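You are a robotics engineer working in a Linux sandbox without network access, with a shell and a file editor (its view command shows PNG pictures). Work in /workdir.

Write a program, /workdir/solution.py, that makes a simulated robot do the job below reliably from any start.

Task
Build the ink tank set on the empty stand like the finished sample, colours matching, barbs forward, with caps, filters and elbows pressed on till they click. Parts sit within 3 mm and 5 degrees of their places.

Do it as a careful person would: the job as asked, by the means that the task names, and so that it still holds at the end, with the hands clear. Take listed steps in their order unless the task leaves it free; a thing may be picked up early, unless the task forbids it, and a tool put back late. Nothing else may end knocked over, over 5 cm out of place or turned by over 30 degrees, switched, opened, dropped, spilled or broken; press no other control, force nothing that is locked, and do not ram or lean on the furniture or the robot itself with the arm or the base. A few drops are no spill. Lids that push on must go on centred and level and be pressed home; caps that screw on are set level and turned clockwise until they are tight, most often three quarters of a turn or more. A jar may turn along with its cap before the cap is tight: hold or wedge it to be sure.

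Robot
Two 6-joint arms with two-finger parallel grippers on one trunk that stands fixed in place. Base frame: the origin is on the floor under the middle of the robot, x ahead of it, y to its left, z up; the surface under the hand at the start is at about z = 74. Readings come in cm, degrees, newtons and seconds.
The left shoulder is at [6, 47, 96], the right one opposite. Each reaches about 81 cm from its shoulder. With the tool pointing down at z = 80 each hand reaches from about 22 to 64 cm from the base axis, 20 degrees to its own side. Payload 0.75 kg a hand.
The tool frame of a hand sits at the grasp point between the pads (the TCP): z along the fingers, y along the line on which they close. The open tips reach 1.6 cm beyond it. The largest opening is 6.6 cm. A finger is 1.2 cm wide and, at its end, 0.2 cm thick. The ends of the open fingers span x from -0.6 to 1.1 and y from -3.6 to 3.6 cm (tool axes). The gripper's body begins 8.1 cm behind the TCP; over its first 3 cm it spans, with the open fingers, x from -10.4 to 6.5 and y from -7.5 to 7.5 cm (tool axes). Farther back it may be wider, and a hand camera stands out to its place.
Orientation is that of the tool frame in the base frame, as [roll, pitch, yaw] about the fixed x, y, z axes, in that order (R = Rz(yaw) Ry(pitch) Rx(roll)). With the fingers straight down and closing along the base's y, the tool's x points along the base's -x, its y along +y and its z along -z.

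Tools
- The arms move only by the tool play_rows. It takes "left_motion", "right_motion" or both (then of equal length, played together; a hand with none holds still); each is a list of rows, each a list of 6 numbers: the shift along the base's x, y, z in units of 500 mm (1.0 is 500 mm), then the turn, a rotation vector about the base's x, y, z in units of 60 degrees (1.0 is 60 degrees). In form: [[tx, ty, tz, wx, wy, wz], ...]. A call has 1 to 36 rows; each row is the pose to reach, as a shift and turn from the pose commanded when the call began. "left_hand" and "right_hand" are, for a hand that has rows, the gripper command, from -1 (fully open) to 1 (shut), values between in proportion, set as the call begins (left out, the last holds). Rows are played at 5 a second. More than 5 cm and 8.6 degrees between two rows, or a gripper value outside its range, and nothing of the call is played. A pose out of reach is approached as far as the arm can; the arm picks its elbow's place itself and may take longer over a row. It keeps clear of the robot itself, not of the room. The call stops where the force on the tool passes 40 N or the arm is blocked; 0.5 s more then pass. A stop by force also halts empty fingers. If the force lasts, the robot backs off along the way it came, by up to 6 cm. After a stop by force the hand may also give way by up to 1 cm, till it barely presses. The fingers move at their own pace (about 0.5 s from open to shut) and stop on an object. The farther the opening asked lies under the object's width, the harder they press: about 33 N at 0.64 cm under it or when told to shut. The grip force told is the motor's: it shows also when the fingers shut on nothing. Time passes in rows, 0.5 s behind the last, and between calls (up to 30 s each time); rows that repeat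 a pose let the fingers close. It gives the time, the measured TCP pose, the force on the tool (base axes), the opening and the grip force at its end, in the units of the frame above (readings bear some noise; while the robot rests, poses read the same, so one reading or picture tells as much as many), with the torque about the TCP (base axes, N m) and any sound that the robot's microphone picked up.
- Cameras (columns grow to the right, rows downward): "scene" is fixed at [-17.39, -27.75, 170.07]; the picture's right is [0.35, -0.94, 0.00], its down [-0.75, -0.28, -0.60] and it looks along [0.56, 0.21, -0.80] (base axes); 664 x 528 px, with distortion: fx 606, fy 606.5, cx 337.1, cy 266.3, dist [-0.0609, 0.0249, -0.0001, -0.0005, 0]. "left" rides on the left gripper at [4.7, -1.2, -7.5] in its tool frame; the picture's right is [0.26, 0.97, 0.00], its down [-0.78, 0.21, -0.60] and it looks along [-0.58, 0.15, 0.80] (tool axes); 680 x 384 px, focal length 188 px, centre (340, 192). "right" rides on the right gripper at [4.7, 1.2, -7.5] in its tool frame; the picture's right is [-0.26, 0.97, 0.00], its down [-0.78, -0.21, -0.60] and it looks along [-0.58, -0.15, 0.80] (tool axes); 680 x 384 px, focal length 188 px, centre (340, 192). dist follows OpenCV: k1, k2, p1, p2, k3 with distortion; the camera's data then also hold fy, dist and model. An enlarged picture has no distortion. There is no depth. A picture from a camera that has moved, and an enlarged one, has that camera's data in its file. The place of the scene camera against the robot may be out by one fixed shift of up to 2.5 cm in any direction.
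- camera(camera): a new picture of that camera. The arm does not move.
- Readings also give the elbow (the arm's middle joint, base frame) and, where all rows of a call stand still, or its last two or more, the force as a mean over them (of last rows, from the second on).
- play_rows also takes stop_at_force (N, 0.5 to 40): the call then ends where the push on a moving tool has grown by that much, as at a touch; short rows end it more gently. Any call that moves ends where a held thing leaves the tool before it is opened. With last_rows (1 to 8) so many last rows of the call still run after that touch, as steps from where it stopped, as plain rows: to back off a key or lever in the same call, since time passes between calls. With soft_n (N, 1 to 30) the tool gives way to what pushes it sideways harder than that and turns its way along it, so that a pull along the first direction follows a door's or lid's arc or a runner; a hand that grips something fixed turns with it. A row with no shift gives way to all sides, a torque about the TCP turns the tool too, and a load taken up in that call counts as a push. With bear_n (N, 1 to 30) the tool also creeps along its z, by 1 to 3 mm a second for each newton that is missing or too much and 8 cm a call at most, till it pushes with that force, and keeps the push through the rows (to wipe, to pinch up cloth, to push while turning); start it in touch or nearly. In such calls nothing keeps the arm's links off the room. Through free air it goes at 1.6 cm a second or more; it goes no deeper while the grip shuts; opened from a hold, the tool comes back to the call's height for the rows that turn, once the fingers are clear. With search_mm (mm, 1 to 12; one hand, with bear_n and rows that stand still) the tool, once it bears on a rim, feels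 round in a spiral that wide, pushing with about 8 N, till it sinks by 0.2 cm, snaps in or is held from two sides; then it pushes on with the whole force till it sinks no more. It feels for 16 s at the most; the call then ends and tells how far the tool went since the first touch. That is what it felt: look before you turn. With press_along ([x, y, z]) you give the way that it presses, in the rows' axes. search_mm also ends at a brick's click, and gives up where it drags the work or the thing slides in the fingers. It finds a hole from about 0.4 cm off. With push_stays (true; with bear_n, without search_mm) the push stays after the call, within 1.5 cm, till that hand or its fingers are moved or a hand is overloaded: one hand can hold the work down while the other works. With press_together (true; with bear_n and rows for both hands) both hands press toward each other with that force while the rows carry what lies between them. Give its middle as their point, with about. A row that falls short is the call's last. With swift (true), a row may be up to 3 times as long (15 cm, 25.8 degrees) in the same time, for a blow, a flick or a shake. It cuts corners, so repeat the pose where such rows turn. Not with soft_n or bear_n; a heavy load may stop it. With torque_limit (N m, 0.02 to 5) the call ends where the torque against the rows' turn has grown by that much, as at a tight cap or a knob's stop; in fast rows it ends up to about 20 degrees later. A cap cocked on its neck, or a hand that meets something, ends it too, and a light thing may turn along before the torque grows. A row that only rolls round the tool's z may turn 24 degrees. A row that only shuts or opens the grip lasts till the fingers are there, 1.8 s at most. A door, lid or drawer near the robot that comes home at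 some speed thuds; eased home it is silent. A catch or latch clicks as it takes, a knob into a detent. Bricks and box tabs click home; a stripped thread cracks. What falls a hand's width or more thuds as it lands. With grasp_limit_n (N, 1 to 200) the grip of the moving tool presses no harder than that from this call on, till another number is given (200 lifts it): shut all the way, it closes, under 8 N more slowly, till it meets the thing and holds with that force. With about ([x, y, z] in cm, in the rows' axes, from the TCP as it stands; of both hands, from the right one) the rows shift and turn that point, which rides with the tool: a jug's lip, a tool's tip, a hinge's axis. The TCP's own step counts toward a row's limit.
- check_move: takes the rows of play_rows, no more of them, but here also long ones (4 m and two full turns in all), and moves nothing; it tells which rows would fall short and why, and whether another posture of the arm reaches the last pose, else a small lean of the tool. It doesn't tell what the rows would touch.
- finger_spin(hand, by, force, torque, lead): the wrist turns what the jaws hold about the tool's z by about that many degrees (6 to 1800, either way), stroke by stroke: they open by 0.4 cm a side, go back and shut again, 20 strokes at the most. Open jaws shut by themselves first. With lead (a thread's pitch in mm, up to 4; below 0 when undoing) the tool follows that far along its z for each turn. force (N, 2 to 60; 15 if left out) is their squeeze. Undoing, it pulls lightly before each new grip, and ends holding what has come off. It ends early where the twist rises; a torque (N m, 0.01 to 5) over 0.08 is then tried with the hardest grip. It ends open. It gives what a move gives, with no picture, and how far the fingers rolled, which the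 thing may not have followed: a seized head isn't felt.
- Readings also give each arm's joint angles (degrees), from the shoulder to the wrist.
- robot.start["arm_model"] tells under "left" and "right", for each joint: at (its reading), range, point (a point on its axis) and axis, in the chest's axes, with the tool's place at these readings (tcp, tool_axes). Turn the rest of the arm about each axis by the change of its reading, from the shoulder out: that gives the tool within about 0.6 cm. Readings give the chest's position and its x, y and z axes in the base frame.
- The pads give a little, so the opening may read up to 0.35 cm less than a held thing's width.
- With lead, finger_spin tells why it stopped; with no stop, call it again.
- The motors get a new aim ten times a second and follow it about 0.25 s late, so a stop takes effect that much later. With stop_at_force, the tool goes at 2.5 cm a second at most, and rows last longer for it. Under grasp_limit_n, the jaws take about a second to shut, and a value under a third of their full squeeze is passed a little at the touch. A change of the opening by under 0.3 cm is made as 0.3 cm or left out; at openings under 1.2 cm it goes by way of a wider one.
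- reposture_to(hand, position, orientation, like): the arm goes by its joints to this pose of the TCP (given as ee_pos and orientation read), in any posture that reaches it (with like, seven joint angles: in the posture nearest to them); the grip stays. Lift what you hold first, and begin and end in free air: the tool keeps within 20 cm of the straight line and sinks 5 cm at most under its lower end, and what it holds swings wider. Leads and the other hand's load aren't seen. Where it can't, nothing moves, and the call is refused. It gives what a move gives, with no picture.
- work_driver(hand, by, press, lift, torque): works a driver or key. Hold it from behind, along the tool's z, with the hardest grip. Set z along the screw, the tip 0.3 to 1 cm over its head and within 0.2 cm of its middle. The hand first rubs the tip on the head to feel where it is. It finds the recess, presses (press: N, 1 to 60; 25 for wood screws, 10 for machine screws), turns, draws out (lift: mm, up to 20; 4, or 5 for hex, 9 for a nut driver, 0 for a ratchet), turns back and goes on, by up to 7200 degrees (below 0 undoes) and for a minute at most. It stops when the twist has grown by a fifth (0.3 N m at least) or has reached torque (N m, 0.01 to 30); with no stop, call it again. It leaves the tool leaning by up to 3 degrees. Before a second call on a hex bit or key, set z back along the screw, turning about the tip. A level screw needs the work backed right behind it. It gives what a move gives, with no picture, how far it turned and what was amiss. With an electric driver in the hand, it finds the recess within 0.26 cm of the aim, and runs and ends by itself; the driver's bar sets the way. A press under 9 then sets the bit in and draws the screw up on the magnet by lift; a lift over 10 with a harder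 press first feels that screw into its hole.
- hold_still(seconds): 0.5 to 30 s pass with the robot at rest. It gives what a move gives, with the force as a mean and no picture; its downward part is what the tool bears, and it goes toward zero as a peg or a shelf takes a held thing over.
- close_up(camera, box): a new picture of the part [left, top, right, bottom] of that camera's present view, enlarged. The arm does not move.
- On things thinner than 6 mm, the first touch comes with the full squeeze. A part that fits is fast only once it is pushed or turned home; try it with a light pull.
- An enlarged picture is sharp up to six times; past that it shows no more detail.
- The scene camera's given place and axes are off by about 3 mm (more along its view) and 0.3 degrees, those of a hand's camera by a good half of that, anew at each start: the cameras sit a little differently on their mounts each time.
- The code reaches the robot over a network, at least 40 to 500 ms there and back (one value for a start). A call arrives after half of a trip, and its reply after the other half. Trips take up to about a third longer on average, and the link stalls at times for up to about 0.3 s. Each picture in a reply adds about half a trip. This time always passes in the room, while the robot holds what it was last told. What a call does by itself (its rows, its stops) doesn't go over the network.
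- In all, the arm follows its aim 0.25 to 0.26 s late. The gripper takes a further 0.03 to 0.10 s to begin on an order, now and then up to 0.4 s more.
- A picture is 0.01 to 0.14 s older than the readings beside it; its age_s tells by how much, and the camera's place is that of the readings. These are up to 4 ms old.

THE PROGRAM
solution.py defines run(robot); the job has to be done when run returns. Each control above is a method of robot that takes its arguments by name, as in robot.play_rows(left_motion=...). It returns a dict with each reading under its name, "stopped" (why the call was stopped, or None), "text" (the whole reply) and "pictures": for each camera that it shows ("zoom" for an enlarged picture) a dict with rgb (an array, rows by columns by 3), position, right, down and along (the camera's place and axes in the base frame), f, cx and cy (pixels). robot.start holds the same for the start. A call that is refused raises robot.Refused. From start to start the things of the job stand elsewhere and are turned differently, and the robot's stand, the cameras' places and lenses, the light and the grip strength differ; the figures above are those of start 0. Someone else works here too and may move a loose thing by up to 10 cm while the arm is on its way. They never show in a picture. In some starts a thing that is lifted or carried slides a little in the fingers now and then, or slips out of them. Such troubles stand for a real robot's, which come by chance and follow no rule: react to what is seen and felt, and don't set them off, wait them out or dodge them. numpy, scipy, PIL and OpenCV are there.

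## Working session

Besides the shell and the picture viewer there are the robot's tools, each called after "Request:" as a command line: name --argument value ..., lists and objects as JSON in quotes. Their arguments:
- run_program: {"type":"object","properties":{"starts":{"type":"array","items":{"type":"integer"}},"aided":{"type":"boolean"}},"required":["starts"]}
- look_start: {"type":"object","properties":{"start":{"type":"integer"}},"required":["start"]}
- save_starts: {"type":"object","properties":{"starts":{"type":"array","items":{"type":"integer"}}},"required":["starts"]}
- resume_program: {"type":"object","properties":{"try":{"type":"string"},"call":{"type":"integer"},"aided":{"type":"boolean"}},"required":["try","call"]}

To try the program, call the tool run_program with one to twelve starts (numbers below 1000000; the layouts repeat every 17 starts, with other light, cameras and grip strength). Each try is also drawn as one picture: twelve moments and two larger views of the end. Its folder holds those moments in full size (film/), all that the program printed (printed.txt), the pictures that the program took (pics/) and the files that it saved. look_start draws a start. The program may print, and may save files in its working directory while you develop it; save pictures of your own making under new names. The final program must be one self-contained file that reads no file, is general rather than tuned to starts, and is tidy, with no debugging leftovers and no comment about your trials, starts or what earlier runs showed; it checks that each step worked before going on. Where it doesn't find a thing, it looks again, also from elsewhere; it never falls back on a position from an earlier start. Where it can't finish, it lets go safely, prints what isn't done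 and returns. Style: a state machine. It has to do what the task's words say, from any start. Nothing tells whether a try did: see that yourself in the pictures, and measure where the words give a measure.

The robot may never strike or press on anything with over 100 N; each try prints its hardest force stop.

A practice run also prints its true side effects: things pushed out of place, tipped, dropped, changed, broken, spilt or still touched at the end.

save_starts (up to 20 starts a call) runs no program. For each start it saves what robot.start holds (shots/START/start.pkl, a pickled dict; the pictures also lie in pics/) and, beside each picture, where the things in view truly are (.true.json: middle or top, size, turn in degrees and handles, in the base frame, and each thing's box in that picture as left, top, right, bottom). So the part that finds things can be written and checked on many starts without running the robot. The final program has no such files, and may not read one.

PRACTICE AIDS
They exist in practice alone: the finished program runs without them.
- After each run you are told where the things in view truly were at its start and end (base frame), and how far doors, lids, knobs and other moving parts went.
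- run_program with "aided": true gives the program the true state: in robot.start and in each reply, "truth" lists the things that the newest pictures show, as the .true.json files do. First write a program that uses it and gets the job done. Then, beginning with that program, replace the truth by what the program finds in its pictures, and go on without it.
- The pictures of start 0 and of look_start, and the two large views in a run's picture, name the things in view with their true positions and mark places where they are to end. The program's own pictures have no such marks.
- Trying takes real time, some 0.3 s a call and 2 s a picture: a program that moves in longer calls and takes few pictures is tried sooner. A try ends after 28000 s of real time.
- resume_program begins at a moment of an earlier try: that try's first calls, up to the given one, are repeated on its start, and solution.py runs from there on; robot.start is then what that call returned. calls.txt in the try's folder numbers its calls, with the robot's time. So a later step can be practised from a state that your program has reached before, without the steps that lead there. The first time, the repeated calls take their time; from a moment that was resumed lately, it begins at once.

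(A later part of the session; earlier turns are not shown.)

```bash
cd /workdir && cat src/m_main.py
```

```text
# ----------------------------------------------------------------------------
# The state machine. Each state is a method that returns the next one.
#
#   calibrate > survey > choose > locate > grip > check_hold > carry
#   carry > set_down > choose                       (a stop on the way)
#   carry > align > insert > press > [tamp] > inspect > [straighten] > choose
#   choose > finish
#
# search, find_stand, back_off, recover and give_up deal with setbacks.
# ----------------------------------------------------------------------------

class Builder:
    PATIENCE = 16  # setbacks at one slot
    STRIPS = (45, 33, 21, 9, -3, -15, -38, -27, -48)
    SLANTS = (20, 35, 5)

    def __init__(self, robot):
        self.robot, self.bench = robot, Bench(robot)
        self.arm = self.slot = self.part = self.move = self.seat = None
        self.setbacks = collections.Counter()
        self.misses = 0      # tries that failed with the present hold
        self.searches = 0    # searches since a part was last found or lost
        self.lost_at = 0.0   # the strip where a part was last seen
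        self.twist = 0.0     # by how many degrees the last elbow is turned on its peg

    def run(self, state=None):
        state = state or self.calibrate
        while state:
            checkpoint(self, state)  #D
            try:
                state = state()
            except (Interrupted, self.robot.Refused) as reason:
                state = self.setback(reason, self.recover)

    def setback(self, reason, state):
        say("SETBACK", self.slot, reason)  #D
        self.setbacks[self.slot] += 1
        return state if self.setbacks[self.slot] < self.PATIENCE + 6 else self.give_up

    def forget(self, part):
        self.lost_at, self.searches = (inv(self.bench.room) @ self.bench.pose_of(part))[1, 3], 0
        self.bench.parts.remove(part)

    def height(self):
        """How far the part is above its seat."""
        return (inv(self.seat) @ self.bench.pose_of(self.part))[2, 3]

    def headroom(self, tool):
        """How far the part stands up beyond the fingertips of that tool pose."""
        return apply(self.bench.pose_of(self.part), self.part.shape.vertices)[:, 2].max() - apply(tool, FINGERTIP)[2]

    def hold_changed(self):
        """Look whether the part no longer sits in the fingers as its move was planned."""
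        see_held(self.bench, self.part)
        change = step_between(self.move.grasp, inv(self.part.T))
        return self.arm.gap < 0.2 or norm(change[:3]) > 0.35 or norm(change[3:]) > 6 * DEG

    def let_go(self):
        part, arm = self.part, self.arm
        part.holder, part.T = None, self.bench.pose_of(part)
        arm.play([arm.q], **arm.opening(self.move.end_gap))
        arm.rise(self.headroom(arm.tool()) + 1.5, 0.3)

    # Getting to know the robot and the bench

    def calibrate(self):
        """Look at the stand from many postures of both arms, and read the colours of its pegs."""
        bench, calibration, votes = self.bench, None, collections.Counter()
        for arm in bench.arms[::-1]:
            self.arm = arm
            sight = seek_stand(bench, arm, USUAL_PLACE if bench.stand is None else bench.stand[:2, 3])
            if sight is None:
                return self.setback("the stand is not to be seen", self.calibrate)
            mounted = find_mount(arm)
            stand = arm.camera(sight[0].q) @ sight[1].T
            calibration = calibration or Calibration(bench.arms, stand)
            if norm((stand - calibration.stand())[:2, 3]) > 5:
                return self.setback("the stand has moved", self.calibrate)
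            calibration.add(arm, *sight)
            used, good = [arm.q], 0
            while good < 5:
                bench.stand = calibration.stand()
                if bench.room is None or norm(bench.room - bench.stand) < 3:
                    bench.room = bench.stand
                tools = np.array(bench.viewpoints(arm, apply(bench.stand, STAND.middle), (25, 30, 38), (5, 15, 25, 35)))
                novelty = norm((arm.joints(tools)[:, None] - used) * (2, 1, 1, 1, 1, 0.5), axis=2).min(1)
                bench.go(arm, tools[np.argmax(novelty)], WIDEST)
                mounted = mounted or find_mount(arm)
                used.append(arm.q)
                view, fit = stand_fit(bench, arm, max(3 - good, 1.3))
                say("  stand", mounted, round(fit.score, 2), fit.count, step_between(bench.stand, arm.camera() @ fit.T) / MM)  #D
                if fit.score > 0.62:
                    good += 1
                    calibration.add(arm, view, fit)
                    votes.update((colour_of(view, PEG, fit.T @ shift(PEG_X, y)), y) for y in POCKETS_Y)
                elif len(used) > good + 3:
                    return self.setback("the stand has moved", self.calibrate)
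        bench.stand = calibration.stand()
        bench.slots = all_slots(max(itertools.permutations(COLOURS),
                                    key=lambda order: sum(votes[pair] for pair in zip(order, POCKETS_Y))))
        return self.survey

    def survey(self):
        for y in self.STRIPS:
            scan(self.bench, y, self.SLANTS[0])
        self.bench.unexplored = []
        say("PARTS", len(self.bench.parts), *sorted(f"{p.sort[0][:3]}-{p.kind.name[:3]} {p.score:.2f}" for p in self.bench.parts))  #D
        return self.choose

    def choose(self):
        """Pick the next slot. One that keeps failing waits for others, as far as the order of building allows."""
        bench = self.bench
        empty = [slot for slot in bench.slots if slot not in bench.filled()]
        ready = [slot for slot in empty if (slot.kind is empty[0].kind or empty[0].kind.clicks)
                 and bench.loose(slot.sort) and self.setbacks[slot] < self.PATIENCE]
        if bench.missing() and self.searches < (2 if ready else 5):
            return self.search
        if not ready:
            return self.finish
        self.slot = min(ready, key=lambda slot: self.setbacks[slot] // 6)
        self.part = min(bench.loose(self.slot.sort),
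                        key=lambda part: norm(part.T[:3, 3] - apply(bench.stand, (-15, 0, 0))) + 30 * part.refusals)
        return self.locate

    def search(self):
        """Look for missing parts, from where one was last seen outward, each time from other places."""
        strips = np.unique(np.clip(self.lost_at + 4 * self.searches + np.arange(-121, 111, 11), -49, 47))
        for y in sorted(strips, key=lambda y: abs(y - self.lost_at)):
            scan(self.bench, y, self.SLANTS[self.searches % 3])
            if not self.bench.missing():
                break
        self.searches += 1
        return self.choose

    def find_stand(self):
        sight = seek_stand(self.bench, self.arm, self.bench.stand[:2, 3])
        if sight is None:
            return self.setback("the stand is not to be seen", self.check_hold)
        self.bench.stand = levelled(self.arm.camera() @ sight[1].T)
        return self.check_hold

    # Taking and carrying a part

    def locate(self):
        """Plan the part's next move, hover over it and see that it is there."""
        bench, known = self.bench, self.part
        move = self.move = plan_move(bench, known, self.slot)
        if move is None:
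            known.refusals += 1
            if known.refusals > 2:
                self.forget(known)
            return self.setback("there is no way to grip it", self.choose)
        arm, tool = move.arm, move.start @ move.grasp
        self.arm, self.misses = arm, 0
        bench.go(arm, arm.tool(arm.raised(tool, np.array([self.headroom(tool) + 2.5]))[0]), move.start_gap)
        for board in bench.loose(("grey", BOARD)):
            if board.shape.nearest(apply(inv(board.T) @ known.T, known.shape.vertices)) < 2:
                see_loose(bench, arm, board, 0.8)
        self.forget(known)
        part = examine(bench, arm, SMALL if known.kind in SMALL else [known.kind], apply(known.T, known.shape.box(1.2)), 2)
        if part.score > (-0.08 if part.sort == known.sort else 0):
            part.score = max(part.score, 0) + 0.2
            bench.note(part)
        if part.sort != known.sort or part not in bench.parts:
            bench.shunned.append(tool)
            return self.setback("it is not where it was", self.choose)
        self.part, part.T = part, part.kind.spun_like(part.T, move.start)
        change = step_between(move.start, part.T)
        say("  change", change / MM)  #D
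        if norm(change[:2]) > 1 or norm(change[3:]) > 10 * DEG:
            return self.setback("it lies otherwise", self.locate)
        return self.grip

    def grip(self):
        bench, part, arm, move = self.bench, self.part, self.arm, self.move
        arm.line(shift(z=self.headroom(part.T @ move.grasp) + 0.6) @ part.T @ move.grasp)
        if not see_loose(bench, arm, part, 0.5):
            bench.shunned.append(part.T @ move.grasp)
            return self.setback("it is not where it was", self.locate)
        tool = part.T @ move.grasp
        arrived = arm.descend(tool, self.headroom(tool) + 0.3)
        held = inv(arm.tool()) @ part.T
        if arrived:
            arm.play([arm.q], **arm.opening(0))
        say("  gap", arm.gap, move.width, step_between(tool, arm.tool()) / MM)  #D
        if not -0.45 < arm.gap - move.width < 0.2:
            bench.shunned.append(tool)
            arm.set_gap(move.start_gap)
            return self.setback("the grip has missed", self.locate)
        off_centre = apply(held @ move.grasp, FINGERTIP)[1]
        part.holder, part.T = arm, shift(y=-off_centre) @ held
        arm.rise(1.5, 0.3)
        return self.check_hold

    def check_hold(self):
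        """See whether, and how, the hand holds the part."""
        if self.arm.gap < 0.2:
            self.forget(self.part)
            return self.setback("the hand is empty", self.choose)
        see_held(self.bench, self.part)
        return self.carry

    def carry(self):
        bench, part, arm = self.bench, self.part, self.arm
        regrip = self.misses >= 2 or self.setbacks[self.slot] >= self.PATIENCE
        move = plan_move(bench, part, self.slot, regrip)
        if move is None:
            part.T, self.misses = inv(self.move.grasp), np.inf
            return self.setback("there is no way on with this hold", self.carry)
        self.move = move
        bench.go(arm, (approach(bench, self.slot) if move.final else shift(z=2.0)) @ move.end @ inv(part.T))
        return self.align if move.final else self.set_down

    def set_down(self):
        bench, part, arm = self.bench, self.part, self.arm
        if np.isfinite(self.misses) and self.hold_changed():
            return self.setback("it has moved in the fingers", self.check_hold)
        arm.line(shift(z=0.4) @ self.move.end @ inv(part.T), 0.3)
        arm.touch_down(part.T[:3, 3], 2.5)
        say("  down", step_between(self.move.end, bench.pose_of(part)) / MM, arm.force)  #D
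        arm.ease()
        self.let_go()
        if not see_loose(bench, arm, part, 0.6):
            self.forget(part)
            return self.setback("it has not stayed put", self.choose)
        return self.choose

    # Putting a part in its place

    def align(self):
        """Bring the part to just over its seat."""
        bench, part, arm = self.bench, self.part, self.arm
        for _ in range(3):
            if self.hold_changed():
                return self.setback("it has moved in the fingers", self.check_hold)
            seat = see_seat(bench, arm, self.slot)
            if seat is None:
                bench.shunned.append(self.move.end @ self.move.grasp)
                return self.setback("the stand is not where it was", self.find_stand)
            self.seat = part.kind.spun_like(seat, self.move.end)
            miss = step_between(bench.pose_of(part), self.seat)
            if norm(miss[:2]) < 0.4 and norm(miss[3:]) < 2 * DEG:
                break
            arm.line(self.seat @ shift(z=part.kind.entry + 1.8) @ inv(part.T))
        point, mouth = part.T[:3, 3], self.seat @ shift(z=part.kind.entry)
        arm.line(arm.tool(arm.joints(mouth @ inv(part.T)) - arm.swing(point, 0.6)), 0.3)
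        arm.play([arm.q])
        arm.settle(point, mouth[:3, 3])
        say("  over", rel(self))  #D
        return self.insert

    def insert(self):
        """Let the part sink onto its counterpart, and feel round if it comes to rest on the rim."""
        part, arm = self.part, self.arm
        point, inside = part.T[:3, 3], part.kind.entry - 0.43
        arm.clicked = False
        arm.sink(point, self.height() - inside + 0.25, 5)
        say("  sunk", rel(self))  #D
        for _ in range(4):
            before = self.height()
            if before < inside:
                break
            arm.sink(point, 0.45, 3, restart=False)
            say("  sunk", rel(self))  #D
            if self.height() > max(before - 0.12, inside):
                snap(self, "rim")  #D
                arm.feel(point, 0.25 + 0.1 * self.misses, 2)
                say("  felt", rel(self))  #D
                break
        if self.height() > inside and not arm.clicked:
            return self.setback("it does not go in", self.back_off)
        if self.height() > 0.5:
            arm.line(shift(z=-self.height()) @ arm.tool(), 0.15)
            say("  lowered", rel(self))  #D
        return self.press

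    def press(self):
        """Push the part home. Without a click, look that it really sits on its counterpart before letting go."""
        part, arm = self.part, self.arm
        arm.press(part.T[:3, 3], (12, 19, 26) if part.kind.clicks else (5,))
        if not (part.kind.clicks and arm.clicked):
            see_held(self.bench, part)
            say("  sits", rel(self))  #D
            if self.height() > 0.45 or tilt_of(inv(self.seat) @ self.bench.pose_of(part)) > 10 or arm.gap < 0.2:
                return self.setback("it does not go home", self.back_off)
        self.let_go()
        return self.tamp if part.kind.clicks and not arm.clicked else self.inspect

    def back_off(self):
        self.misses += 1
        self.bench.shunned.append(self.arm.tool())
        self.arm.ease()
        self.arm.rise(self.part.kind.entry + 2.0 - self.height(), 0.2)
        return self.check_hold

    def tamp(self):
        """Press the part home with the fingertips on its top, where it cannot slide in the grip."""
        bench, part, arm = self.bench, self.part, self.arm
        height, gap = part.kind.crown
        for _ in range(3):
            part.T = self.seat
            see_loose(bench, arm, part, 0.6)
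            tool = self.seat @ self.move.grasp
            edge = FINGERTIP - EX * np.clip(3 * tool[2, 0], -0.5, 0.5)
            tool = pose(position=apply(part.T, (0, 0, height + 0.7)) - apply(tool, edge)) @ tool
            arm.set_gap(gap)
            arm.descend(tool, 0.5)
            arm.touch_down(edge, 2)
            say("  on top", (apply(inv(part.T) @ arm.tool(), edge) * 10).round(1), arm.force); snap(self, "tamp")  #D
            arm.press(edge, (15, 22, 29, 36))
            arm.rise(2, 0.3)
            arm.set_gap(self.move.end_gap)
            if arm.clicked:
                return self.inspect
        return self.setback("it does not click", self.locate)

    def inspect(self):
        """See the part in its place, and whether its barb, if it has one, points forward."""
        bench, part, arm = self.bench, self.part, self.arm
        part.slot, part.T = self.slot, self.slot.T
        seat = see_seat(bench, arm, self.slot)
        self.seat = self.seat if seat is None else seat
        view = arm.picture(apply(self.seat, part.shape.box(0.5)))
        T = see(bench, arm, view, part.shape, self.seat, doubt(0.2, (0.7, 0.7, 6)), 0.5, [part], (-8, 0, 8))
        say("  PLACED", self.slot, T is not None and step_between(self.seat, part.kind.spun_like(T, self.seat)) / MM)  #D
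        self.twist = 0 if T is None or part.kind is not ELBOW else yaw_of(inv(self.seat) @ T)
        if abs(self.twist) > 2.2 and self.misses < 5:
            return self.straighten
        return self.choose

    def straighten(self):
        """Turn an elbow on its peg."""
        arm = self.arm
        self.misses += 1
        tool = self.seat @ turn("z", self.twist) @ self.move.grasp
        arm.descend(tool, self.headroom(tool) + 0.3)
        arm.play([arm.q], **arm.opening(0))
        peg = arm.tool() @ inv(self.move.grasp)
        arm.line(peg @ turn("z", -self.twist) @ self.move.grasp, 0.15)
        say("  turned", step_between(peg, arm.tool() @ inv(self.move.grasp)) / MM)  #D
        arm.play([arm.q], **arm.opening(self.move.end_gap))
        arm.rise(self.headroom(arm.tool()) + 1.5, 0.3)
        return self.inspect

    # Ending

    def recover(self):
        """After a move that was cut short, get clear and see what the hand holds."""
        for arm in self.bench.arms:
            if arm.stopped:
                arm.rise(1.5, 0.3)
        if self.bench.unexplored:
            return self.survey if self.bench.slots else self.calibrate
        return self.check_hold if self.bench.load_of(self.arm) else self.choose

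    def give_up(self):
        if self.bench.load_of(self.arm):
            with contextlib.suppress(Interrupted, self.robot.Refused):
                self.arm.touch_down(self.part.T[:3, 3], 15)
                self.arm.ease()
                self.let_go()
        return self.finish

    def finish(self):
        with contextlib.suppress(Interrupted, self.robot.Refused):
            self.bench.park()
        empty = [str(slot) for slot in self.bench.slots if slot not in self.bench.filled()]
        if not self.bench.slots:
            print("Not done: the stand was not found.")
        else:
            print("Not done: " + ", ".join(empty) + "." if empty else "The set is complete.")


def run(robot):
    Builder(robot).run()
```

```bash
cd /workdir && cat src/f_arm.py src/k_plan.py
```

```text
# ----------------------------------------------------------------------------
# An arm with its gripper and its camera.
# ----------------------------------------------------------------------------

ROW_UNIT = np.repeat([50, 60 * DEG], 3)
JOINT_SIGNS = {"left": (-1, 1, 1, -1, 1, -1), "right": (1, 1, 1, 1, 1, 1)}
WIDEST = 6.6
STIFFNESS = np.array([1.3, 5.8, 5.8, 0.95, 2.0, 0.3])  # N m for each degree of lead
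RESTING = np.array([0.0, -20, 110, 0, 90, 0])
TUCK = np.array([0, -1.0, 1, 0, 0, 0])    # draws the hand toward the shoulder
SIGHT = unit(np.array([-0.2, 0, 1]))      # where, in tool axes, the camera sees past the fingers


def camera_pose(picture):
    axes = np.stack([picture[name] for name in ("right", "down", "along")], 1)
    return pose(Rotation.from_matrix(axes).as_matrix(), picture["position"])


def friction(q):
    """By how many degrees each joint trails its command."""
    return np.array([0.12, 0.2, 0.45, 0.25, 0.25, 0.05]) + abs(loads(q)) * (0, 0.072, 0, 0, 0, 0)


def rates(q):
    """The tool's step for one degree of each joint, one column for each."""
    return step_between(chain(q), chain(q + 0.01 * np.eye(6))).T / 0.01


def spans(path, cm, degrees):
    """The length of each piece of a joint path, in units of that shift or that turn of the tool."""
    poses = chain(path)
    steps = step_between(poses[:-1], poses[1:])
    return np.maximum(norm(steps[:, :3], axis=1) / cm, norm(steps[:, 3:], axis=1) / (degrees * DEG)) + 1e-9


class Interrupted(Exception):
    """A move did not come to its end."""


class Arm:
    def __init__(self, robot, side):
        start = robot.start
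        self.robot, self.side = robot, side
        self.base = shift(*np.add(start["chest position"], start["arm_model"][side]["point"][1]))
        self.errors, self.clicked = NO_ERRORS, False
        self.take_readings(start)
        self.aim = self.q
        picture = start["pictures"][side]
        self.lens = self.view_of(picture)
        self.mount = self.told_mount = inv(self.tool()) @ camera_pose(picture)

    def take_readings(self, reply):
        def reading(name):
            return reply[f"{self.side}_{name}"]

        self.q = np.delete(reading("joint angles"), 2) * JOINT_SIGNS[self.side]
        self.refine(pose(Rotation.from_euler("xyz", reading("orientation"), True).as_matrix(), reading("ee_pos")))
        self.gap, self.force = reading("finger_gap"), np.array(reading("wrist_force"))
        for sound in re.findall(r"\b(snap|pop)\b", reply["text"]):
            self.clicked = sound == "snap"
        self.stopped = reply["stopped"]

    def refine(self, told):
        """Sharpen the joint readings by the tool's told pose, which has more digits."""
        weights = np.repeat([10, 1 / DEG], 3)
        J = rates(self.q) * weights[:, None]
        miss = step_between(self.base @ chain(self.q), told) * weights
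        self.q = self.q + np.linalg.solve(J.T @ J + np.eye(6), J.T @ miss)

    def tool(self, q=None):
        return self.base @ chain(self.q if q is None else q, self.errors)

    def camera(self, q=None):
        return self.tool(q) @ self.mount

    def joints(self, tool):
        return joints_for(inv(self.base) @ tool, self.errors)

    def raised(self, tool, heights, draw=0.0):
        """Joints for the tool lifted by each height, and drawn in by draw cm or as far as its reach demands."""
        wrist = apply(inv(self.base) @ tool, -HAND_LENGTH * EZ)
        reach = np.maximum(norm(wrist) - 0.05 * heights, 59.0)
        excess = norm(wrist[:2]) - np.sqrt(reach ** 2 - (wrist[2] + heights) ** 2)
        inward = np.maximum(excess, np.minimum(0.7 * heights, draw))
        return self.joints(shift(*np.outer(-unit(wrist[:2]), inward), heights) @ tool)

    def play(self, aims, **options):
        """Command the joints through the aims, five a second."""
        aims = np.vstack([self.aim, aims])
        if not np.isfinite(aims).all():
            raise Interrupted("a pose is out of reach")
        pieces = np.ceil(spans(aims, 4.6, 8.0)).astype(int)
        aims = np.vstack([np.linspace(a, b, n + 1)[1:] for a, b, n in zip(aims, aims[1:], pieces)])
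        for chunk in np.array_split(aims, (len(aims) + 35) // 36):
            rows = step_between(chain(self.aim), chain(chunk)) / ROW_UNIT
            self.take_readings(self.robot.play_rows(**{self.side + "_motion": rows.tolist()}, **options))
            self.aim = self.q if self.stopped else chunk[-1]
            if self.stopped:
                raise Interrupted(self.stopped)

    def follow(self, path, speed=1.0, **options):
        """Go along a joint path, easing in and out and leading each joint by its friction."""
        path = np.vstack([self.q, path])
        if not np.isfinite(path).all():
            raise Interrupted("a pose is out of reach")
        length = np.r_[0, np.cumsum(spans(path, 3.5 * speed, 7.0 * speed))]
        pace = np.cumsum(np.r_[0.4, np.ones(int(length[-1])), 0.5, 0.2, 0.06])
        way = np.stack([np.interp(pace / pace[-1] * length[-1], length, joint) for joint in path.T], 1)
        lead, aims = self.aim - self.q, []
        for before, q in zip(np.vstack([self.q, way]), way):
            lead = np.clip(lead + 6 * (q - before), -friction(q), friction(q))
            aims.append(q + lead)
        self.play(aims, **options)
        self.aim = self.aim + (self.q - path[-1]) * np.clip(length[-1] * speed, 0.5, 1)

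    def line(self, goal, speed=0.5, **options):
        """Move the tool straight to the pose goal."""
        tool = self.tool()
        path = self.joints(nudged(tool, np.linspace(0, 1, 9)[1:, None] * step_between(tool, goal)))
        self.follow(path, speed, **options)

    def descend(self, goal, height):
        """Come straight down from that height to the pose goal. False if the tool does not get there."""
        self.follow(self.joints(shift(z=np.linspace(height, 0, 5)) @ goal), 0.3)
        for _ in range(2):
            if norm(apply(goal - self.tool(), FINGERTIP)) > 0.15:
                self.line(goal, 0.3)
        return norm(apply(goal - self.tool(), FINGERTIP)) < 0.45

    def rise(self, height, speed=0.5):
        self.follow(self.raised(self.tool(), np.linspace(0, max(height, 0.5), 9)[1:]), speed)

    def swing_axes(self, point):
        """At a point of the tool: outward from the shoulder, sideways, and the way that the shoulder lifts it."""
        outward = unit(apply(self.tool(), point) - self.base[:3, 3])
        sideways = unit(np.cross(EZ, outward))
        return np.array([outward, sideways, np.cross(outward, sideways)])

    def swing(self, point, cm):
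        """The change of the joints that lowers a point of the tool with the shoulder alone."""
        return np.eye(6)[1] * cm / norm((apply(self.tool(), point) - self.base[:3, 3])[:2]) / DEG

    def creep(self, point, way):
        """Shift a point of the tool a little. The shoulder rests; the others shake off their friction."""
        J = step_between(self.tool() @ shift(*point), self.tool(self.q + 0.01 * np.eye(6)) @ shift(*point)).T / 0.01
        change = np.linalg.pinv(J * (1, 0, 1, 1, 1, 1))[:, :3] @ way
        shake = np.r_[np.linspace(3.0, 1.5, 6) * np.sin(2.2 * np.arange(1, 7)), 0]
        self.play(self.aim + change + np.outer(shake, friction(self.q) * (1, 0, 1, 1, -1, 0)))

    def poise(self, point, goal):
        """Stop just over the pose goal, with a point of the tool on the arc on which the shoulder lowers it there."""
        self.line(self.tool(self.joints(goal) - self.swing(point, 0.6)), 0.3)
        self.play([self.q])
        up = self.swing_axes(point)[2]
        log = []  #D
        for attempt in range(7):
            miss = apply(goal - self.tool(), point)
            miss -= up * miss[2] / up[2]
            log.append(round(norm(miss) * 10, 1))  #D
            if attempt and norm(miss) < 0.05 + 0.008 * attempt:
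                break
            self.creep(point, 0.6 * miss)
        say("  settle", *log)  #D

    def sink(self, point, cm, rows, restart=True):
        """Lower a point of the tool with the shoulder."""
        lead = np.eye(6)[1] * (friction(self.q) - self.aim + self.q) * restart
        self.play(self.aim + np.vstack([0.6 * lead, lead + np.outer(np.linspace(0, 1, rows + 1), self.swing(point, cm))]))

    def feel(self, point, cm, force):
        """Feel round for a hole under a point of the tool that is in touch."""
        before = self.q
        with contextlib.suppress(Interrupted):
            self.play([self.aim], bear_n=force, search_mm=10 * cm, press_along=(-self.swing_axes(point)[2]).tolist())
            self.aim = self.aim + self.q - before

    def touch_down(self, point, most):
        """Lower a point of the tool until it is held up, by that many cm at most."""
        top = apply(self.tool(), point)[2]
        for depth in np.arange(0.5, most + 0.5, 0.5):
            self.sink(point, 0.5, 2, restart=depth == 0.5)
            if top - apply(self.tool(), point)[2] < depth - 0.45 - 0.1 * depth:
                break

    def press(self, point, forces):
        """Push a point of the tool down with each force in turn, until something clicks or gives way."""
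        q, start = self.q, apply(self.tool(), point)
        levers = (start - apply(self.tool(q + 0.01 * np.eye(6)), point))[:, 2] / DEG
        for force in forces:
            aim = q + force * levers / STIFFNESS + 0.7 * np.clip(force * levers, -1, 1) * friction(q)
            self.play(np.linspace(self.aim, aim, 5)[[1, 2, 3, 4, 4, 4]])
            say("  pushed", force, (step_between(self.tool(q) @ shift(*point), self.tool() @ shift(*point)) / MM).round(1), self.force)  #D
            if self.clicked or norm(apply(self.tool(), point) - start) > 0.5:
                break
        self.ease()

    def ease(self):
        """Stop pushing."""
        self.play(np.linspace(self.aim, self.q, 3)[1:])

    def opening(self, gap):
        """The option of a move that sets the fingers to that gap."""
        return {self.side + "_hand": float(np.clip(1 - 2 * gap / WIDEST, -1, 1))}

    def set_gap(self, gap):
        self.play([self.aim], **self.opening(gap))

    def view_of(self, picture):
        view = View(picture["rgb"], picture["f"], (picture["cx"] - 0.5, picture["cy"] - 0.5))
        view.q, view.gap = self.q, self.gap
        return view

    def picture(self, points):
        """A picture from the hand's camera, enlarged so that it just holds the points."""
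        size = self.lens.size
        pixels = np.clip(self.lens.pixels(apply(inv(self.camera()), points)), 0, size)
        low, high = pixels.min(0), pixels.max(0)
        half = size / 2 * np.clip(((high - low) / size).max(), 1 / 6, 1)
        middle = np.clip((low + high) / 2, half, size - half)
        box = np.round(np.r_[middle - half, middle + half]).astype(int).tolist()
        return self.view_of(self.robot.close_up(camera=self.side, box=box)["pictures"]["zoom"])


# ----------------------------------------------------------------------------
# Planning. The stand is so far out that the hands must lean to reach it, and a
# hand cannot lean every way. So a part is often set down on the way, turned or
# stood up, and taken anew by the same hand or by the other.
# ----------------------------------------------------------------------------

MOVE_COST = 2.5


class Move:
    """One hand's move of a part from the pose start to the pose end, with the gaps to open to.

    grasp is the tool's pose on the part. final tells whether the move ends in the part's slot.
    """

    def __init__(self, arm, grasp, hold, start, end, gaps, final):
        self.arm, self.grasp, self.hold, self.start, self.end = arm, grasp, hold, start, end
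        (self.start_gap, self.end_gap), self.final = gaps, final


def free_spots(bench, part, cloud):
    """Poses in which the part may be put down in between."""
    kind, here = part.kind, bench.pose_of(part)
    rests = kind.rests if tilt_of(here) > 25 else kind.rests[:1]
    spots = apply(bench.room, np.stack(grid((-20, -16.5, -13, -9.5), np.arange(-22, 43, 4), 0), 1))
    middle = apply(here, kind.shape.middle)
    spots = spots[(abs(spots[:, 1]) < 19) | (abs(spots[:, 1] - middle[1]) < 7)]
    low = cloud[cloud[:, 2] < TABLE + 12]
    poses = []
    for spot, (k, rest) in itertools.product(spots, enumerate(rests)):
        near = low[norm(low[:, :2] - spot[:2], axis=1) < kind.shape.radius + 3]
        for yaw in (0,) if kind.is_round and k == 0 else range(0, 360, 30):
            T = standing(*spot, yaw) @ shift(*-apply(rest, kind.shape.middle)[:2]) @ rest
            on_table = apply(inv(bench.room) @ T, kind.shape.box())[:, 0].min() > -24
            if on_table and kind.shape.nearest(apply(inv(T), near)) > 1.6:
                poses.append(T)
    return poses


def tightness(to_fingers, to_hand):
    """The cost of the fingers and the hand coming that near to something."""
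    cost = 8 * np.maximum(0.4 - to_fingers, 0) + 1.5 * np.maximum(2 - to_hand, 0)
    return np.where((to_fingers > 0.1) & (to_hand > 0.6), cost, np.inf)


def posture_costs(bench, tools, gaps, floors):
    """For each tool pose and each arm, how awkward it is."""
    shape = tools.shape[:-2]
    costs, down = np.full(shape + (2,), np.inf), tools[..., 2, 2] < -np.cos(63 * DEG)
    tools, gaps, floors = tools[down], np.broadcast_to(gaps, shape)[down], np.broadcast_to(floors, shape)[down]
    shared = ((180 - tilt_of(tools)) / 55) ** 2 + tightness(*lowest(tools, gaps) - floors)
    for T in bench.shunned:
        shared += 3 * np.exp(-(((tools - T) / (0.6, 0.6, 0.6, 3)) ** 2).sum((1, 2)))
    costs[down] = np.stack([3 * strain(arm.joints(tools)) + shared for arm in bench.arms], 1)
    return costs


def finger_room(tool, width, cloud):
    """The cost of a grasp among the things around it, and the gap to open to."""
    choices, to_trunk = [], TRUNK.nearest(apply(tool, HAND.vertices))
    for k, spare in enumerate(SPARE_GAPS):
        to_fingers, to_hand = clearances(tool, width + spare, cloud)
        choices.append((0.7 * k + tightness(to_fingers, min(to_hand, to_trunk)), width + spare))
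    return min(choices)


def way_up(arm, shape, T, grasp, cloud):
    """The cost of lifting a shape from T, where the arm has to draw it in as it goes up."""
    lifted = arm.tool(arm.raised(T @ grasp, np.arange(0, 12, 1.5))) @ inv(grasp)
    if not np.isfinite(lifted).all():
        return np.inf
    gaps = [shape.nearest(apply(inv(L), cloud)) for L in lifted if norm((L - T)[:2, 3]) > 0.2]
    return 30 * max(1 - min(gaps, default=1), 0)


def approach(bench, slot):
    """The shift from a slot to where its part waits, clear of the neighbours, while the camera looks."""
    aside = {TANK: (0, np.sign(slot.T[1, 3])), ELBOW: (-0.5, 0)}.get(slot.kind, (0, 0))
    return shift(*bench.stand[:3, :3] @ (*aside, slot.kind.entry + 2.0))


def plan_move(bench, part, slot, held=None):
    """The first move of the cheapest way of the part to its slot, or None if there is none.

    held is the hold that a hand already has on it.
    """
    kind, cloud, arms = part.kind, bench.cloud(but=part), bench.arms
    poses = np.array([bench.pose_of(part), bench.stand @ slot.T] + free_spots(bench, part, cloud))[:, None] @ kind.spins
    grasps, holds = zip(*([(inv(part.T), held)] if held else []) + kind.grasps)
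    grasps, (widths, extra, final) = np.array(grasps), np.array([(h.width, h.cost, h.final) for h in holds]).T
    floors = apply(poses[:, :1, None], kind.shape.vertices)[..., 2].min(-1)
    # By place, spin, grasp and arm. From straight above, a part would hide its seat.
    cost = posture_costs(bench, poses[:, :, None] @ grasps, widths + SPARE_GAPS[0], floors) + extra[:, None] / 2
    cost[1] += np.where(final, 30 * np.maximum(grasps[:, 2, 0] + 0.3, 0) ** 2, np.inf)[:, None]
    gaps = {}
    if held:
        now = 0, 0, 0, arms.index(part.holder)
        cost[0], cost[now], gaps[now] = np.inf, 0, 0
    while True:
        least = cost.min(1).reshape(len(poses), -1)  # by place and choice of grasp and arm
        remaining = np.where(np.arange(len(poses)) == 1, 0, np.inf)
        for _ in range(5):
            onward = (least[1:] + remaining[1:, None]).min(0) + MOVE_COST
            remaining = np.minimum(remaining, (least + onward).min(1))
        if np.isinf(remaining[0]):
            return None
        stops, place = [], 0
        while place != 1:
            choice = np.argmin(least[place] + onward)
            grasp, arm = divmod(choice, len(arms))
            for place in (place, 1 + np.argmin(least[1:, choice] + remaining[1:])):
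                stops.append((place, np.argmin(cost[place, :, grasp, arm]), grasp, arm))
        unchecked = set(stops) - set(gaps)
        if not unchecked:
            break
        for stop in unchecked:
            T, grasp = poses[stop[:2]], stop[2]
            crowding, gaps[stop] = finger_room(T @ grasps[grasp], widths[grasp], cloud)
            T = approach(bench, slot) @ T if stop[0] == 1 else T
            cost[stop] += crowding + way_up(arms[stop[3]], kind.shape, T, grasps[grasp], cloud)
    say("  plan", slot, f"{remaining[0]:.1f}", len(gaps), *[f"{'>' if k % 2 else '| ' + arms[s[3]].side[0] + str(widths[s[2]].round(1))} {poses[s[:2]][:2, 3].round()} h{wrap(heading((poses[s[:2]] @ grasps[s[2]])[:3, 1]) - 90):.0f} l{180 - tilt_of(poses[s[:2]] @ grasps[s[2]]):.0f} c{cost[s]:.1f}" for k, s in enumerate(stops)])  #D
    first, second = stops[:2]
    return Move(arms[first[3]], grasps[first[2]], holds[first[2]], poses[first[:2]], poses[second[:2]],
                (gaps[first], gaps[second]), second[0] == 1)
```

```bash
cd /workdir && cat src/c_shape.py src/d_models.py
```

```text
# ----------------------------------------------------------------------------
# Shapes: points on the edges that a camera can see, and convex solids.
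# ----------------------------------------------------------------------------

def corners(low, high):
    return np.array(list(itertools.product(*zip(low, high))), float)


class Shape:
    def __init__(self, spacing=0.25):
        self.spacing = spacing
        self.sharp = np.zeros((0, 6))    # point, direction
        self.curved = np.zeros((0, 12))  # axis point, axis, radius, slope, side, outward
        self.solids = []                 # planes (normal, offset) of each convex solid
        self.vertices = np.zeros((0, 3))

    def _along(self, length):
        count = max(1, int(length / self.spacing + 0.537))
        return ((np.arange(count) + 0.5) / count)[:, None]

    def solid(self, points):
        planes = np.unique(np.round(ConvexHull(points).equations, 5), axis=0)
        self.solids.append(planes)
        self.vertices = np.vstack([self.vertices, points])
        self.low, self.high = self.vertices.min(0), self.vertices.max(0)
        self.middle = (self.low + self.high) / 2
        self.radius = norm(self.vertices - self.middle, axis=1).max()
        return self

    def block(self, low, high):
        return self.solid(corners(low, high))

    def line(self, a, b):
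        a, b = np.array(a, float), np.array(b, float)
        points = a + self._along(norm(b - a)) * (b - a)
        self.sharp = np.vstack([self.sharp, np.c_[points, np.tile(unit(b - a), (len(points), 1))]])

    def frame(self, low, high):
        """The edges of a box, or of a rectangle if the box is flat."""
        for a, b in itertools.combinations(np.unique(corners(low, high), axis=0), 2):
            if np.count_nonzero(a != b) == 1:
                self.line(a, b)

    def ring(self, T, radius, height):
        angle = 2 * np.pi * self._along(max(2 * np.pi * radius, 14 * self.spacing))
        c, s = np.cos(angle), np.sin(angle)
        points = apply(T, np.c_[radius * c, radius * s, height + 0 * c])
        self.sharp = np.vstack([self.sharp, np.c_[points, np.c_[-s, c, 0 * c] @ T[:3, :3].T]])
        return self

    def flanks(self, a, b, ra, rb, outward=(0, 0, 0)):
        """The two outlines of a cone; with outward, only those on that quarter of it."""
        for t, side in itertools.product(self._along(norm(b - a))[:, 0], (-1, 1)):
            row = np.r_[a + t * (b - a), unit(b - a), ra + t * (rb - ra), (rb - ra) / norm(b - a), side, outward]
            self.curved = np.vstack([self.curved, row])

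    def turned(self, T, profile, smooth=()):
        """A round body about the z axis of T, from its (radius, height) profile; smooth corners show no edge."""
        angle = np.arange(16) * np.pi / 8
        circle = np.c_[np.cos(angle), np.sin(angle), 0 * angle]
        for radius, height in np.delete(profile, np.array(smooth, int), 0):
            self.ring(T, radius, height)
        for (ra, ha), (rb, hb) in zip(profile, profile[1:]):
            self.flanks(apply(T, ha * EZ), apply(T, hb * EZ), ra, rb)
        return self.solid(np.vstack([apply(T, r * circle + h * EZ) for r, h in profile]))

    def rounded_box(self, low, high, radius):
        inner = corners(np.add(low, radius), np.subtract(high, radius))
        sides = np.sign(inner - inner.mean(0))
        for i, j in itertools.combinations(range(8), 2):
            if np.count_nonzero(sides[i] != sides[j]) == 1:
                self.flanks(inner[i], inner[j], radius, radius, unit(sides[i] + sides[j]))
        return self.solid(np.vstack([inner + radius * sides * axis for axis in np.eye(3)]))

    def include(self, other, T):
        """Add another shape at pose T."""
        for name in ("sharp", "curved"):
            rows = getattr(other, name).copy()
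            rows[:, :3] = apply(T, rows[:, :3])
            for k in range(3, rows.shape[1], 6):
                rows[:, k:k + 3] = rows[:, k:k + 3] @ T[:3, :3].T
            setattr(self, name, np.vstack([getattr(self, name), rows]))
        self.solid(apply(T, other.vertices))
        self.solids[-1:] = [planes @ inv(T) for planes in other.solids]
        return self

    def hides(self, points, eye, grow=-0.004):
        """Which of the points cannot be seen from eye."""
        hidden = np.zeros(len(points), bool)
        for planes in self.solids:
            at_point = points @ planes[:, :3].T + planes[:, 3] - grow
            rate = planes[:, :3] @ eye + planes[:, 3] - grow - at_point
            cross = -at_point / np.where(rate == 0, 1e-12, rate)
            enter = np.where(rate < 0, cross, 0).max(1, initial=0)
            leave = np.where(rate >= 0, cross, 1).min(1, initial=1)
            hidden |= enter < leave
        return hidden

    def distance(self, points):
        """A lower bound of each point's distance; negative inside."""
        return np.min([(points @ planes[:, :3].T + planes[:, 3]).max(1) for planes in self.solids], axis=0)

    def nearest(self, points, limit=4.0):
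        """The distance of the nearest of the points, up to limit."""
        close = ((points > self.low - limit) & (points < self.high + limit)).all(1)
        return self.distance(points[close]).min(initial=limit)

    def box(self, margin=0.0):
        return corners(self.low - margin, self.high + margin)

    def surface(self):
        """Points spread over the outside."""
        step = 4 * self.spacing
        points = np.stack(grid(*(np.linspace(a, b, int((b - a) / step) + 2) for a, b in zip(self.low, self.high))), 1)
        distance = self.distance(points)
        points = np.vstack([self.vertices, points[(distance < 0.3 * step) & (distance > -0.7 * step)]])
        return points[np.unique(np.round(2 * points / step), axis=0, return_index=True)[1]]

    def inside(self):
        """Points spread through the bulk."""
        points = np.stack(grid(*np.linspace(self.low, self.high, 11).T), 1)
        return points[self.distance(points) < -0.15]

    def outline(self, eye):
        """Points and directions of all edges as seen from eye, and which of them show."""
        centre, axis, outward = self.curved[:, :3], self.curved[:, 3:6], self.curved[:, 9:]
        radius, slope, side = (self.curved[:, k:k + 1] for k in (6, 7, 8))
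        height = ((eye - centre) * axis).sum(1, keepdims=True)
        across = eye - centre - height * axis
        cosine = (radius + slope * height) / np.maximum(norm(across, axis=1, keepdims=True), 1e-9)
        sine = side * np.sqrt(np.maximum(1 - cosine ** 2, 0))
        normal = cosine * unit(across) + sine * np.cross(axis, unit(across))
        real = (abs(cosine[:, 0]) < 0.97) & (((normal * outward).sum(1) > 0.707) | ~outward.any(1))
        points = np.vstack([self.sharp[:, :3], centre + radius * normal])
        directions = np.vstack([self.sharp[:, 3:], unit(axis + slope * normal)])
        shows = np.r_[np.ones(len(self.sharp), bool), real]
        shows[shows] = ~self.hides(points[shows], eye)
        return points, directions, shows


# ----------------------------------------------------------------------------
# The things of the job. Each has its origin under its middle (the stand: under
# the middle of its row of pockets), z up, and its front toward -x.
# ----------------------------------------------------------------------------

COLOURS = ("black", "blue", "red", "yellow")
POCKETS_Y = (-2.0, 2.0, -6.0, 6.0)  # from the middle outward, as they are filled
PEG_X, NECK_X, VENT_X = -4.43, -1.35, 1.45
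PEG_RADIUS, NECK_RADIUS, VENT_RADIUS = 0.26, 0.49, 0.275
BOARD_TOP = 0.6


def spigot(radius, low, high, spacing=0.1):
    """An upright pin with a chamfered tip."""
    return Shape(spacing).turned(pose(), [(radius, low), (radius, high - 0.16), (radius - 0.08, high)], [1])


def stand_shape():
    front, back, side, foot, floor, ledge, top = -5.78, 2.945, 8.14, 0.2, 0.62, 1.317, 2.754
    pocket_x, pocket_y = 2.65, 1.853
    s = Shape(0.25).block((front, -side, foot), (-back, side, ledge)).block((-back, -side, foot), (back, side, floor))
    s.block((-back, -side, foot), (-pocket_x, side, top)).block((pocket_x, -side, foot), (back, side, top))
    walls = sorted([-side, side] + [y + d for y in POCKETS_Y for d in (-pocket_y, pocket_y)])
    for a, b in zip(walls[::2], walls[1::2]):
        s.block((-back, a, foot), (back, b, top))
    section = [(front, foot), (front, ledge), (-back, ledge), (-back, top), (back, top), (back, foot)]
    for (x, z), (x2, z2) in zip(section, section[1:] + section[:1]):
        s.line((x, -side, z), (x, side, z))
        for y in (-side, side):
            s.line((x, y, z), (x2, y, z2))
    for y in POCKETS_Y:
        s.frame((-pocket_x, y - pocket_y, floor), (pocket_x, y + pocket_y, top))
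        s.frame((front, y - 1.658, 0.365), (front, y + 1.658, 1.248))  # the label
        s.include(PEG, shift(PEG_X, y))
    return s


def tank_shape():
    s = Shape(0.25).rounded_box((-2.6, -1.8, 0), (2.6, 1.8, 8.08), 0.22)
    for side in (-1, 1):  # the ink behind the walls
        s.frame((-2.456, side * 1.8, 0.18), (2.456, side * 1.8, 7.03))
        s.frame((side * 2.6, -1.66, 0.18), (side * 2.6, 1.66, 7.03))
    s.include(spigot(NECK_RADIUS, 8.08, 9.66), shift(NECK_X))
    return s.include(spigot(VENT_RADIUS, 8.08, 9.66), shift(VENT_X))


def plate_shape():
    low, high = (-2.8, -8.05, 0), (2.8, 8.05, 0.75)
    s = Shape(0.25).block(low, high)
    s.frame(low, high)
    for y in POCKETS_Y:
        s.ring(shift(NECK_X, y), NECK_RADIUS + 0.1, 0.75)
        s.ring(shift(VENT_X, y), VENT_RADIUS + 0.11, 0.75)
    return s.include(Shape(0.12).rounded_box((-0.39, -1.12, 0.5), (0.39, 1.12, 2.25), 0.25), pose())


def cap_shape():
    return Shape(0.08).turned(pose(), [(0.8, 0), (0.8, 1.47), (0.595, 1.69)]).ring(pose(), NECK_RADIUS + 0.03, 0)


def filter_shape():
    s = Shape(0.08).turned(pose(), [(0.594, 0), (0.594, 1.01)]).turned(pose(), [(0.834, 1.01), (0.834, 1.87)])
    return s.turned(pose(), [(0.195, 2.07), (0.162, 2.566)]).ring(pose(), VENT_RADIUS + 0.03, 0)


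def elbow_shape():
    s = Shape(0.08).turned(pose(), [(0.65, 0), (0.65, 0.9)]).ring(pose(), PEG_RADIUS + 0.03, 0)
    s.rounded_box((-0.65, -0.65, 0.8), (0.65, 0.65, 2.04), 0.22)
    barb = shift(z=1.44) @ turn("y", -90)
    return s.turned(barb, [(0.24, 0.65), (0.24, 1.25)]).turned(barb, [(0.3, 1.25), (0.175, 1.75)])


def board_shape():
    s = Shape(0.13).block((-7.25, -9.4, 0), (7.25, 9.4, BOARD_TOP))
    s.frame((-7.25, -9.4, BOARD_TOP), (7.25, 9.4, BOARD_TOP))
    for x, y in zip(*grid((-4.6, 0, 4.6), (-6.9, -2.3, 2.3, 6.9))):
        radius = 0.18 if x else 0.376
        s.include(Shape(0.15).turned(pose(), [(radius, BOARD_TOP), (radius, 0.95)]), shift(x, y))
    return s


def finger_shape():
    """The finger on the +y side, in the tool frame, with the gripper shut."""
    s = Shape(0.1)
    tip = np.array([(-0.145, -0.015, 1.6), (0.855, -0.015, 1.6), (0.855, 0.156, 1.6), (-0.145, 0.156, 1.6)])
    rise = np.array([(-0.365, 0.105, -1), (0.194, 0.105, -1), (0.199, 0.443, -1), (-0.365, 0.443, -1)])
    for k in range(4):
        s.line(tip[k], tip[k - 1])
        s.line(tip[k], tip[k] + 4.0 * rise[k])
    return s.solid(np.vstack([tip, tip + 7.5 * rise])).block((-1.8, 0.5, -9), (3.0, 2.6, -4.2))


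TABLE = 74.0
PEG = spigot(PEG_RADIUS, 1.317, 2.166, 0.12)
STAND, FINGER = stand_shape(), finger_shape()
FINGERTIP = np.array([0.36, 0, 1.6])
HAND = (Shape().block((-4, -7.5, -13), (4, 7.5, -8.1)).block((-10.4, -3.5, -14), (6.5, 3.5, -8.1))
        .block((3.2, -2.8, -9), (6.3, 2.8, -6.2)).block((-3.5, -4, -23), (3.5, 4, -13)))
TRUNK = Shape().block((-20, -70, 0), (17.5, 70, 87))

# The workplace, measured from the stand: where the hands keep out, and where loose parts can be.
FIXTURES = [Shape(0.45).block((8.5, -4, 4), (12, 5, 45)),    # monitor
            Shape(0.45).block((15, -60, 0), (17, 55, 20)),   # back of the desk
            Shape(0.45).block((-30, -65, 0), (15, -63, 30)),  # wall
            Shape(0.3).block((4, -17.5, 0), (10, -11.5, 6)),  # funnel
            Shape(0.3).block((3.3, -39.2, 0), (11, -31.2, 10)),  # glass
            Shape(0.3).block((4, -53, 0), (15, -43, 4.5)),   # socket
            Shape(0.3).block((3.5, 33, 0), (15, 54, 7)),     # printer's tray
            Shape(0.25).block((-1.3, 12, 0), (9, 29.7, 5.8)).block((2.5, 12.6, 0), (8.4, 29, 14.4))]  # sample
TANK_ZONE = Shape(0.45).block((-26, -12, 9), (8, 50, 9.6))


@functools.lru_cache(8)
def fingers(gap):
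    return Shape().include(FINGER, shift(y=gap / 2)).include(FINGER, shift(y=-gap / 2) @ np.diag([1.0, -1, 1, 1]))


def gripping(point, yaw, lean):
    """The tool with its fingertips at point, leaning from the vertical so that it points toward yaw."""
    return pose(position=point) @ turn("z", yaw) @ turn("y", 180 - lean) @ shift(*-FINGERTIP)


def clearances(tool, gap, cloud):
    """How far the fingers, and the rest of the hand, keep off a cloud of points."""
    near = apply(inv(tool), cloud[norm(cloud - apply(tool, -8 * EZ), axis=1) < 17])
    near[:, 1] = abs(near[:, 1])
    return FINGER.nearest(near - gap / 2 * EY), HAND.nearest(near)


def lowest(tools, gaps):
    """The heights of the lowest points of the fingers, and of the rest of the hand."""
    up, height = tools[..., 2, :3].copy(), tools[..., 2, 3]
    up[..., 1] = -abs(up[..., 1])
    return height + (up @ FINGER.vertices.T).min(-1) + up[..., 1] * gaps / 2, height + (up @ HAND.vertices.T).min(-1)


# A way to grip a part: the point between the fingertips, the hand's yaws and its greatest lean, the width
# between the fingers, how unwelcome the hold is, and whether it will do for putting the part in its place.
Hold = collections.namedtuple("Hold", "point yaws lean width cost final", defaults=(0.0, True))
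BITE = 0.25                   # how far the fingertips go beyond a hold's point
SPARE_GAPS = (1.4, 0.9, 0.5)  # by how much the fingers may open beyond its width


class Kind:
    """A kind of part: how it looks, how it can lie and be gripped, and where it goes on the stand.

    tumbles: the turns from upright that it can lie in. swatch: the piece of it that has its colour.
    seat: x and z of its place on the stand. entry: how far above that it meets its counterpart.
    post: the radius of the pin on a tank that it goes on. proof: the score of a fit that shows such a part.
    crown: for a part that clicks, the height of its top and the gap of the fingertips that press on it.
    """

    def __init__(self, name, shape, proof, holds=(), tumbles=(), colours=COLOURS, swatch=None, is_round=False,
                 seat=None, entry=None, crown=None, post=None):
        self.name, self.shape, self.colours, self.swatch, self.is_round = name, shape, colours, swatch or shape, is_round
        self.proof, self.seat, self.entry, self.crown, self.clicks = proof, seat, entry, crown, bool(crown)
        self.post = post and spigot(post, -0.75, entry, 0.05).block((-1, -1, -0.8), (1, 1, 0))
        self.spins = turn("z", np.arange(0, 360, 15 if is_round else 360))
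        self.rests = np.array([shift(z=-apply(T, shape.vertices)[:, 2].min()) @ T for T in (pose(), *tumbles)])
        yaws = turn("z", np.arange(0, 360, min(20, 60 // shape.radius)))
        self.lies = [(yaws[:1] if is_round and abs(T[2, 2]) > 0.9 else yaws) @ T for T in self.rests]
        if not is_round:  # front and back are much alike, so each gets a fit of its own
            self.lies[:1] = np.array_split(self.lies[0], 2)
        ways = [(gripping(hold.point, yaw, lean) @ shift(z=BITE), hold)
                for hold in holds for yaw in hold.yaws for lean in range(-hold.lean, hold.lean + 1, 5)]
        self.grasps = [(tool, hold) for tool, hold in ways
                       if all(min(clearances(tool, hold.width + spare, shape.surface)) > 0.1 for spare in SPARE_GAPS)]

    def spun_like(self, T, other):
        """The pose T, with a round part spun about its axis to face as at the other pose."""
        M = inv(T) @ other
        return T @ turn("z", self.is_round * np.arctan2(M[1, 0] - M[0, 1], M[0, 0] + M[1, 1]) / DEG)


ON_SIDE, ON_BACK, ON_FACE, ON_HEAD = turn("x", (90, -90)), *turn("y", (90, -90, 180))
TANK = Kind("tank", tank_shape(), 0.69, tumbles=(*ON_SIDE, ON_BACK, ON_FACE), seat=(0, 0.62), entry=2.13,
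            swatch=Shape().include(spigot(NECK_RADIUS, 8.08, 9.66), shift(NECK_X)),
            holds=[Hold((0, 0, 7.0), (-90, 90), 170, 5.2), Hold((0, 0, 7.0), (0, 180), 170, 3.6),
                   Hold((NECK_X, 0, 8.9), range(0, 360, 15), 50, 0.97, 1.5)])
PLATE = Kind("plate", plate_shape(), 0.73, colours=("grey",), seat=(0, 8.7), entry=1.58,
             holds=[Hold((0, 0, 1.65), (0, 180), 60, 2.24), Hold((0, 0, 1.5), (-90, 90), 60, 0.78, final=False)])
CAP = Kind("cap", cap_shape(), 0.68, tumbles=(ON_BACK, ON_HEAD), is_round=True, seat=(NECK_X, 9.45), entry=0.83,
           crown=(1.69, 0), post=NECK_RADIUS, holds=[Hold((0, 0, 0.9), (0,), 180, 1.6)])
FILTER = Kind("filter", filter_shape(), 0.56, tumbles=(ON_BACK,), colours=("white",), is_round=True, seat=(VENT_X, 9.45),
              entry=0.83, crown=(1.95, 0.8), post=VENT_RADIUS, holds=[Hold((0, 0, 1.5), (0,), 170, 1.7)])
ELBOW = Kind("elbow", elbow_shape(), 0.63, tumbles=(*ON_SIDE, ON_BACK, ON_HEAD), seat=(PEG_X, 1.37), entry=0.8, crown=(2.04, 0),
             holds=[Hold((0, 0, 1.4), (0, 180), 180, 1.3), Hold((0, 0, 0.6), (-90, 90), 170, 1.3, 2.5, final=False),
                    Hold((-0.55, 0, 1.35), (-90, 90), 170, 2.4, 3.0, final=False)])
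BOARD = Kind("peg board", board_shape(), 0.62, colours=("grey",))
LARGE, SMALL = (TANK, PLATE, BOARD), (CAP, FILTER, ELBOW)


class Slot:
    """A place in the set. T is its pose on the stand."""

    def __init__(self, kind, colour, y):
        self.kind, self.sort, self.T = kind, (colour, kind), shift(kind.seat[0], y, kind.seat[1])

    def __str__(self):
        return f"{self.sort[0]} {self.kind.name}"


def all_slots(colours):
    """The places of the set whose pockets have these colours, in the order of building."""
    def row(kind):
        return [Slot(kind, name if name in kind.colours else kind.colours[0], y) for name, y in zip(colours, POCKETS_Y)]

    return row(TANK) + [Slot(PLATE, "grey", 0)] + row(CAP) + row(FILTER) + row(ELBOW)


@functools.lru_cache(4)
def set_shape(slots):
    """The stand with those places filled."""
    shape = Shape().include(STAND, pose())
    for slot in slots:
        shape.include(slot.kind.shape, slot.T)
    return shape
```

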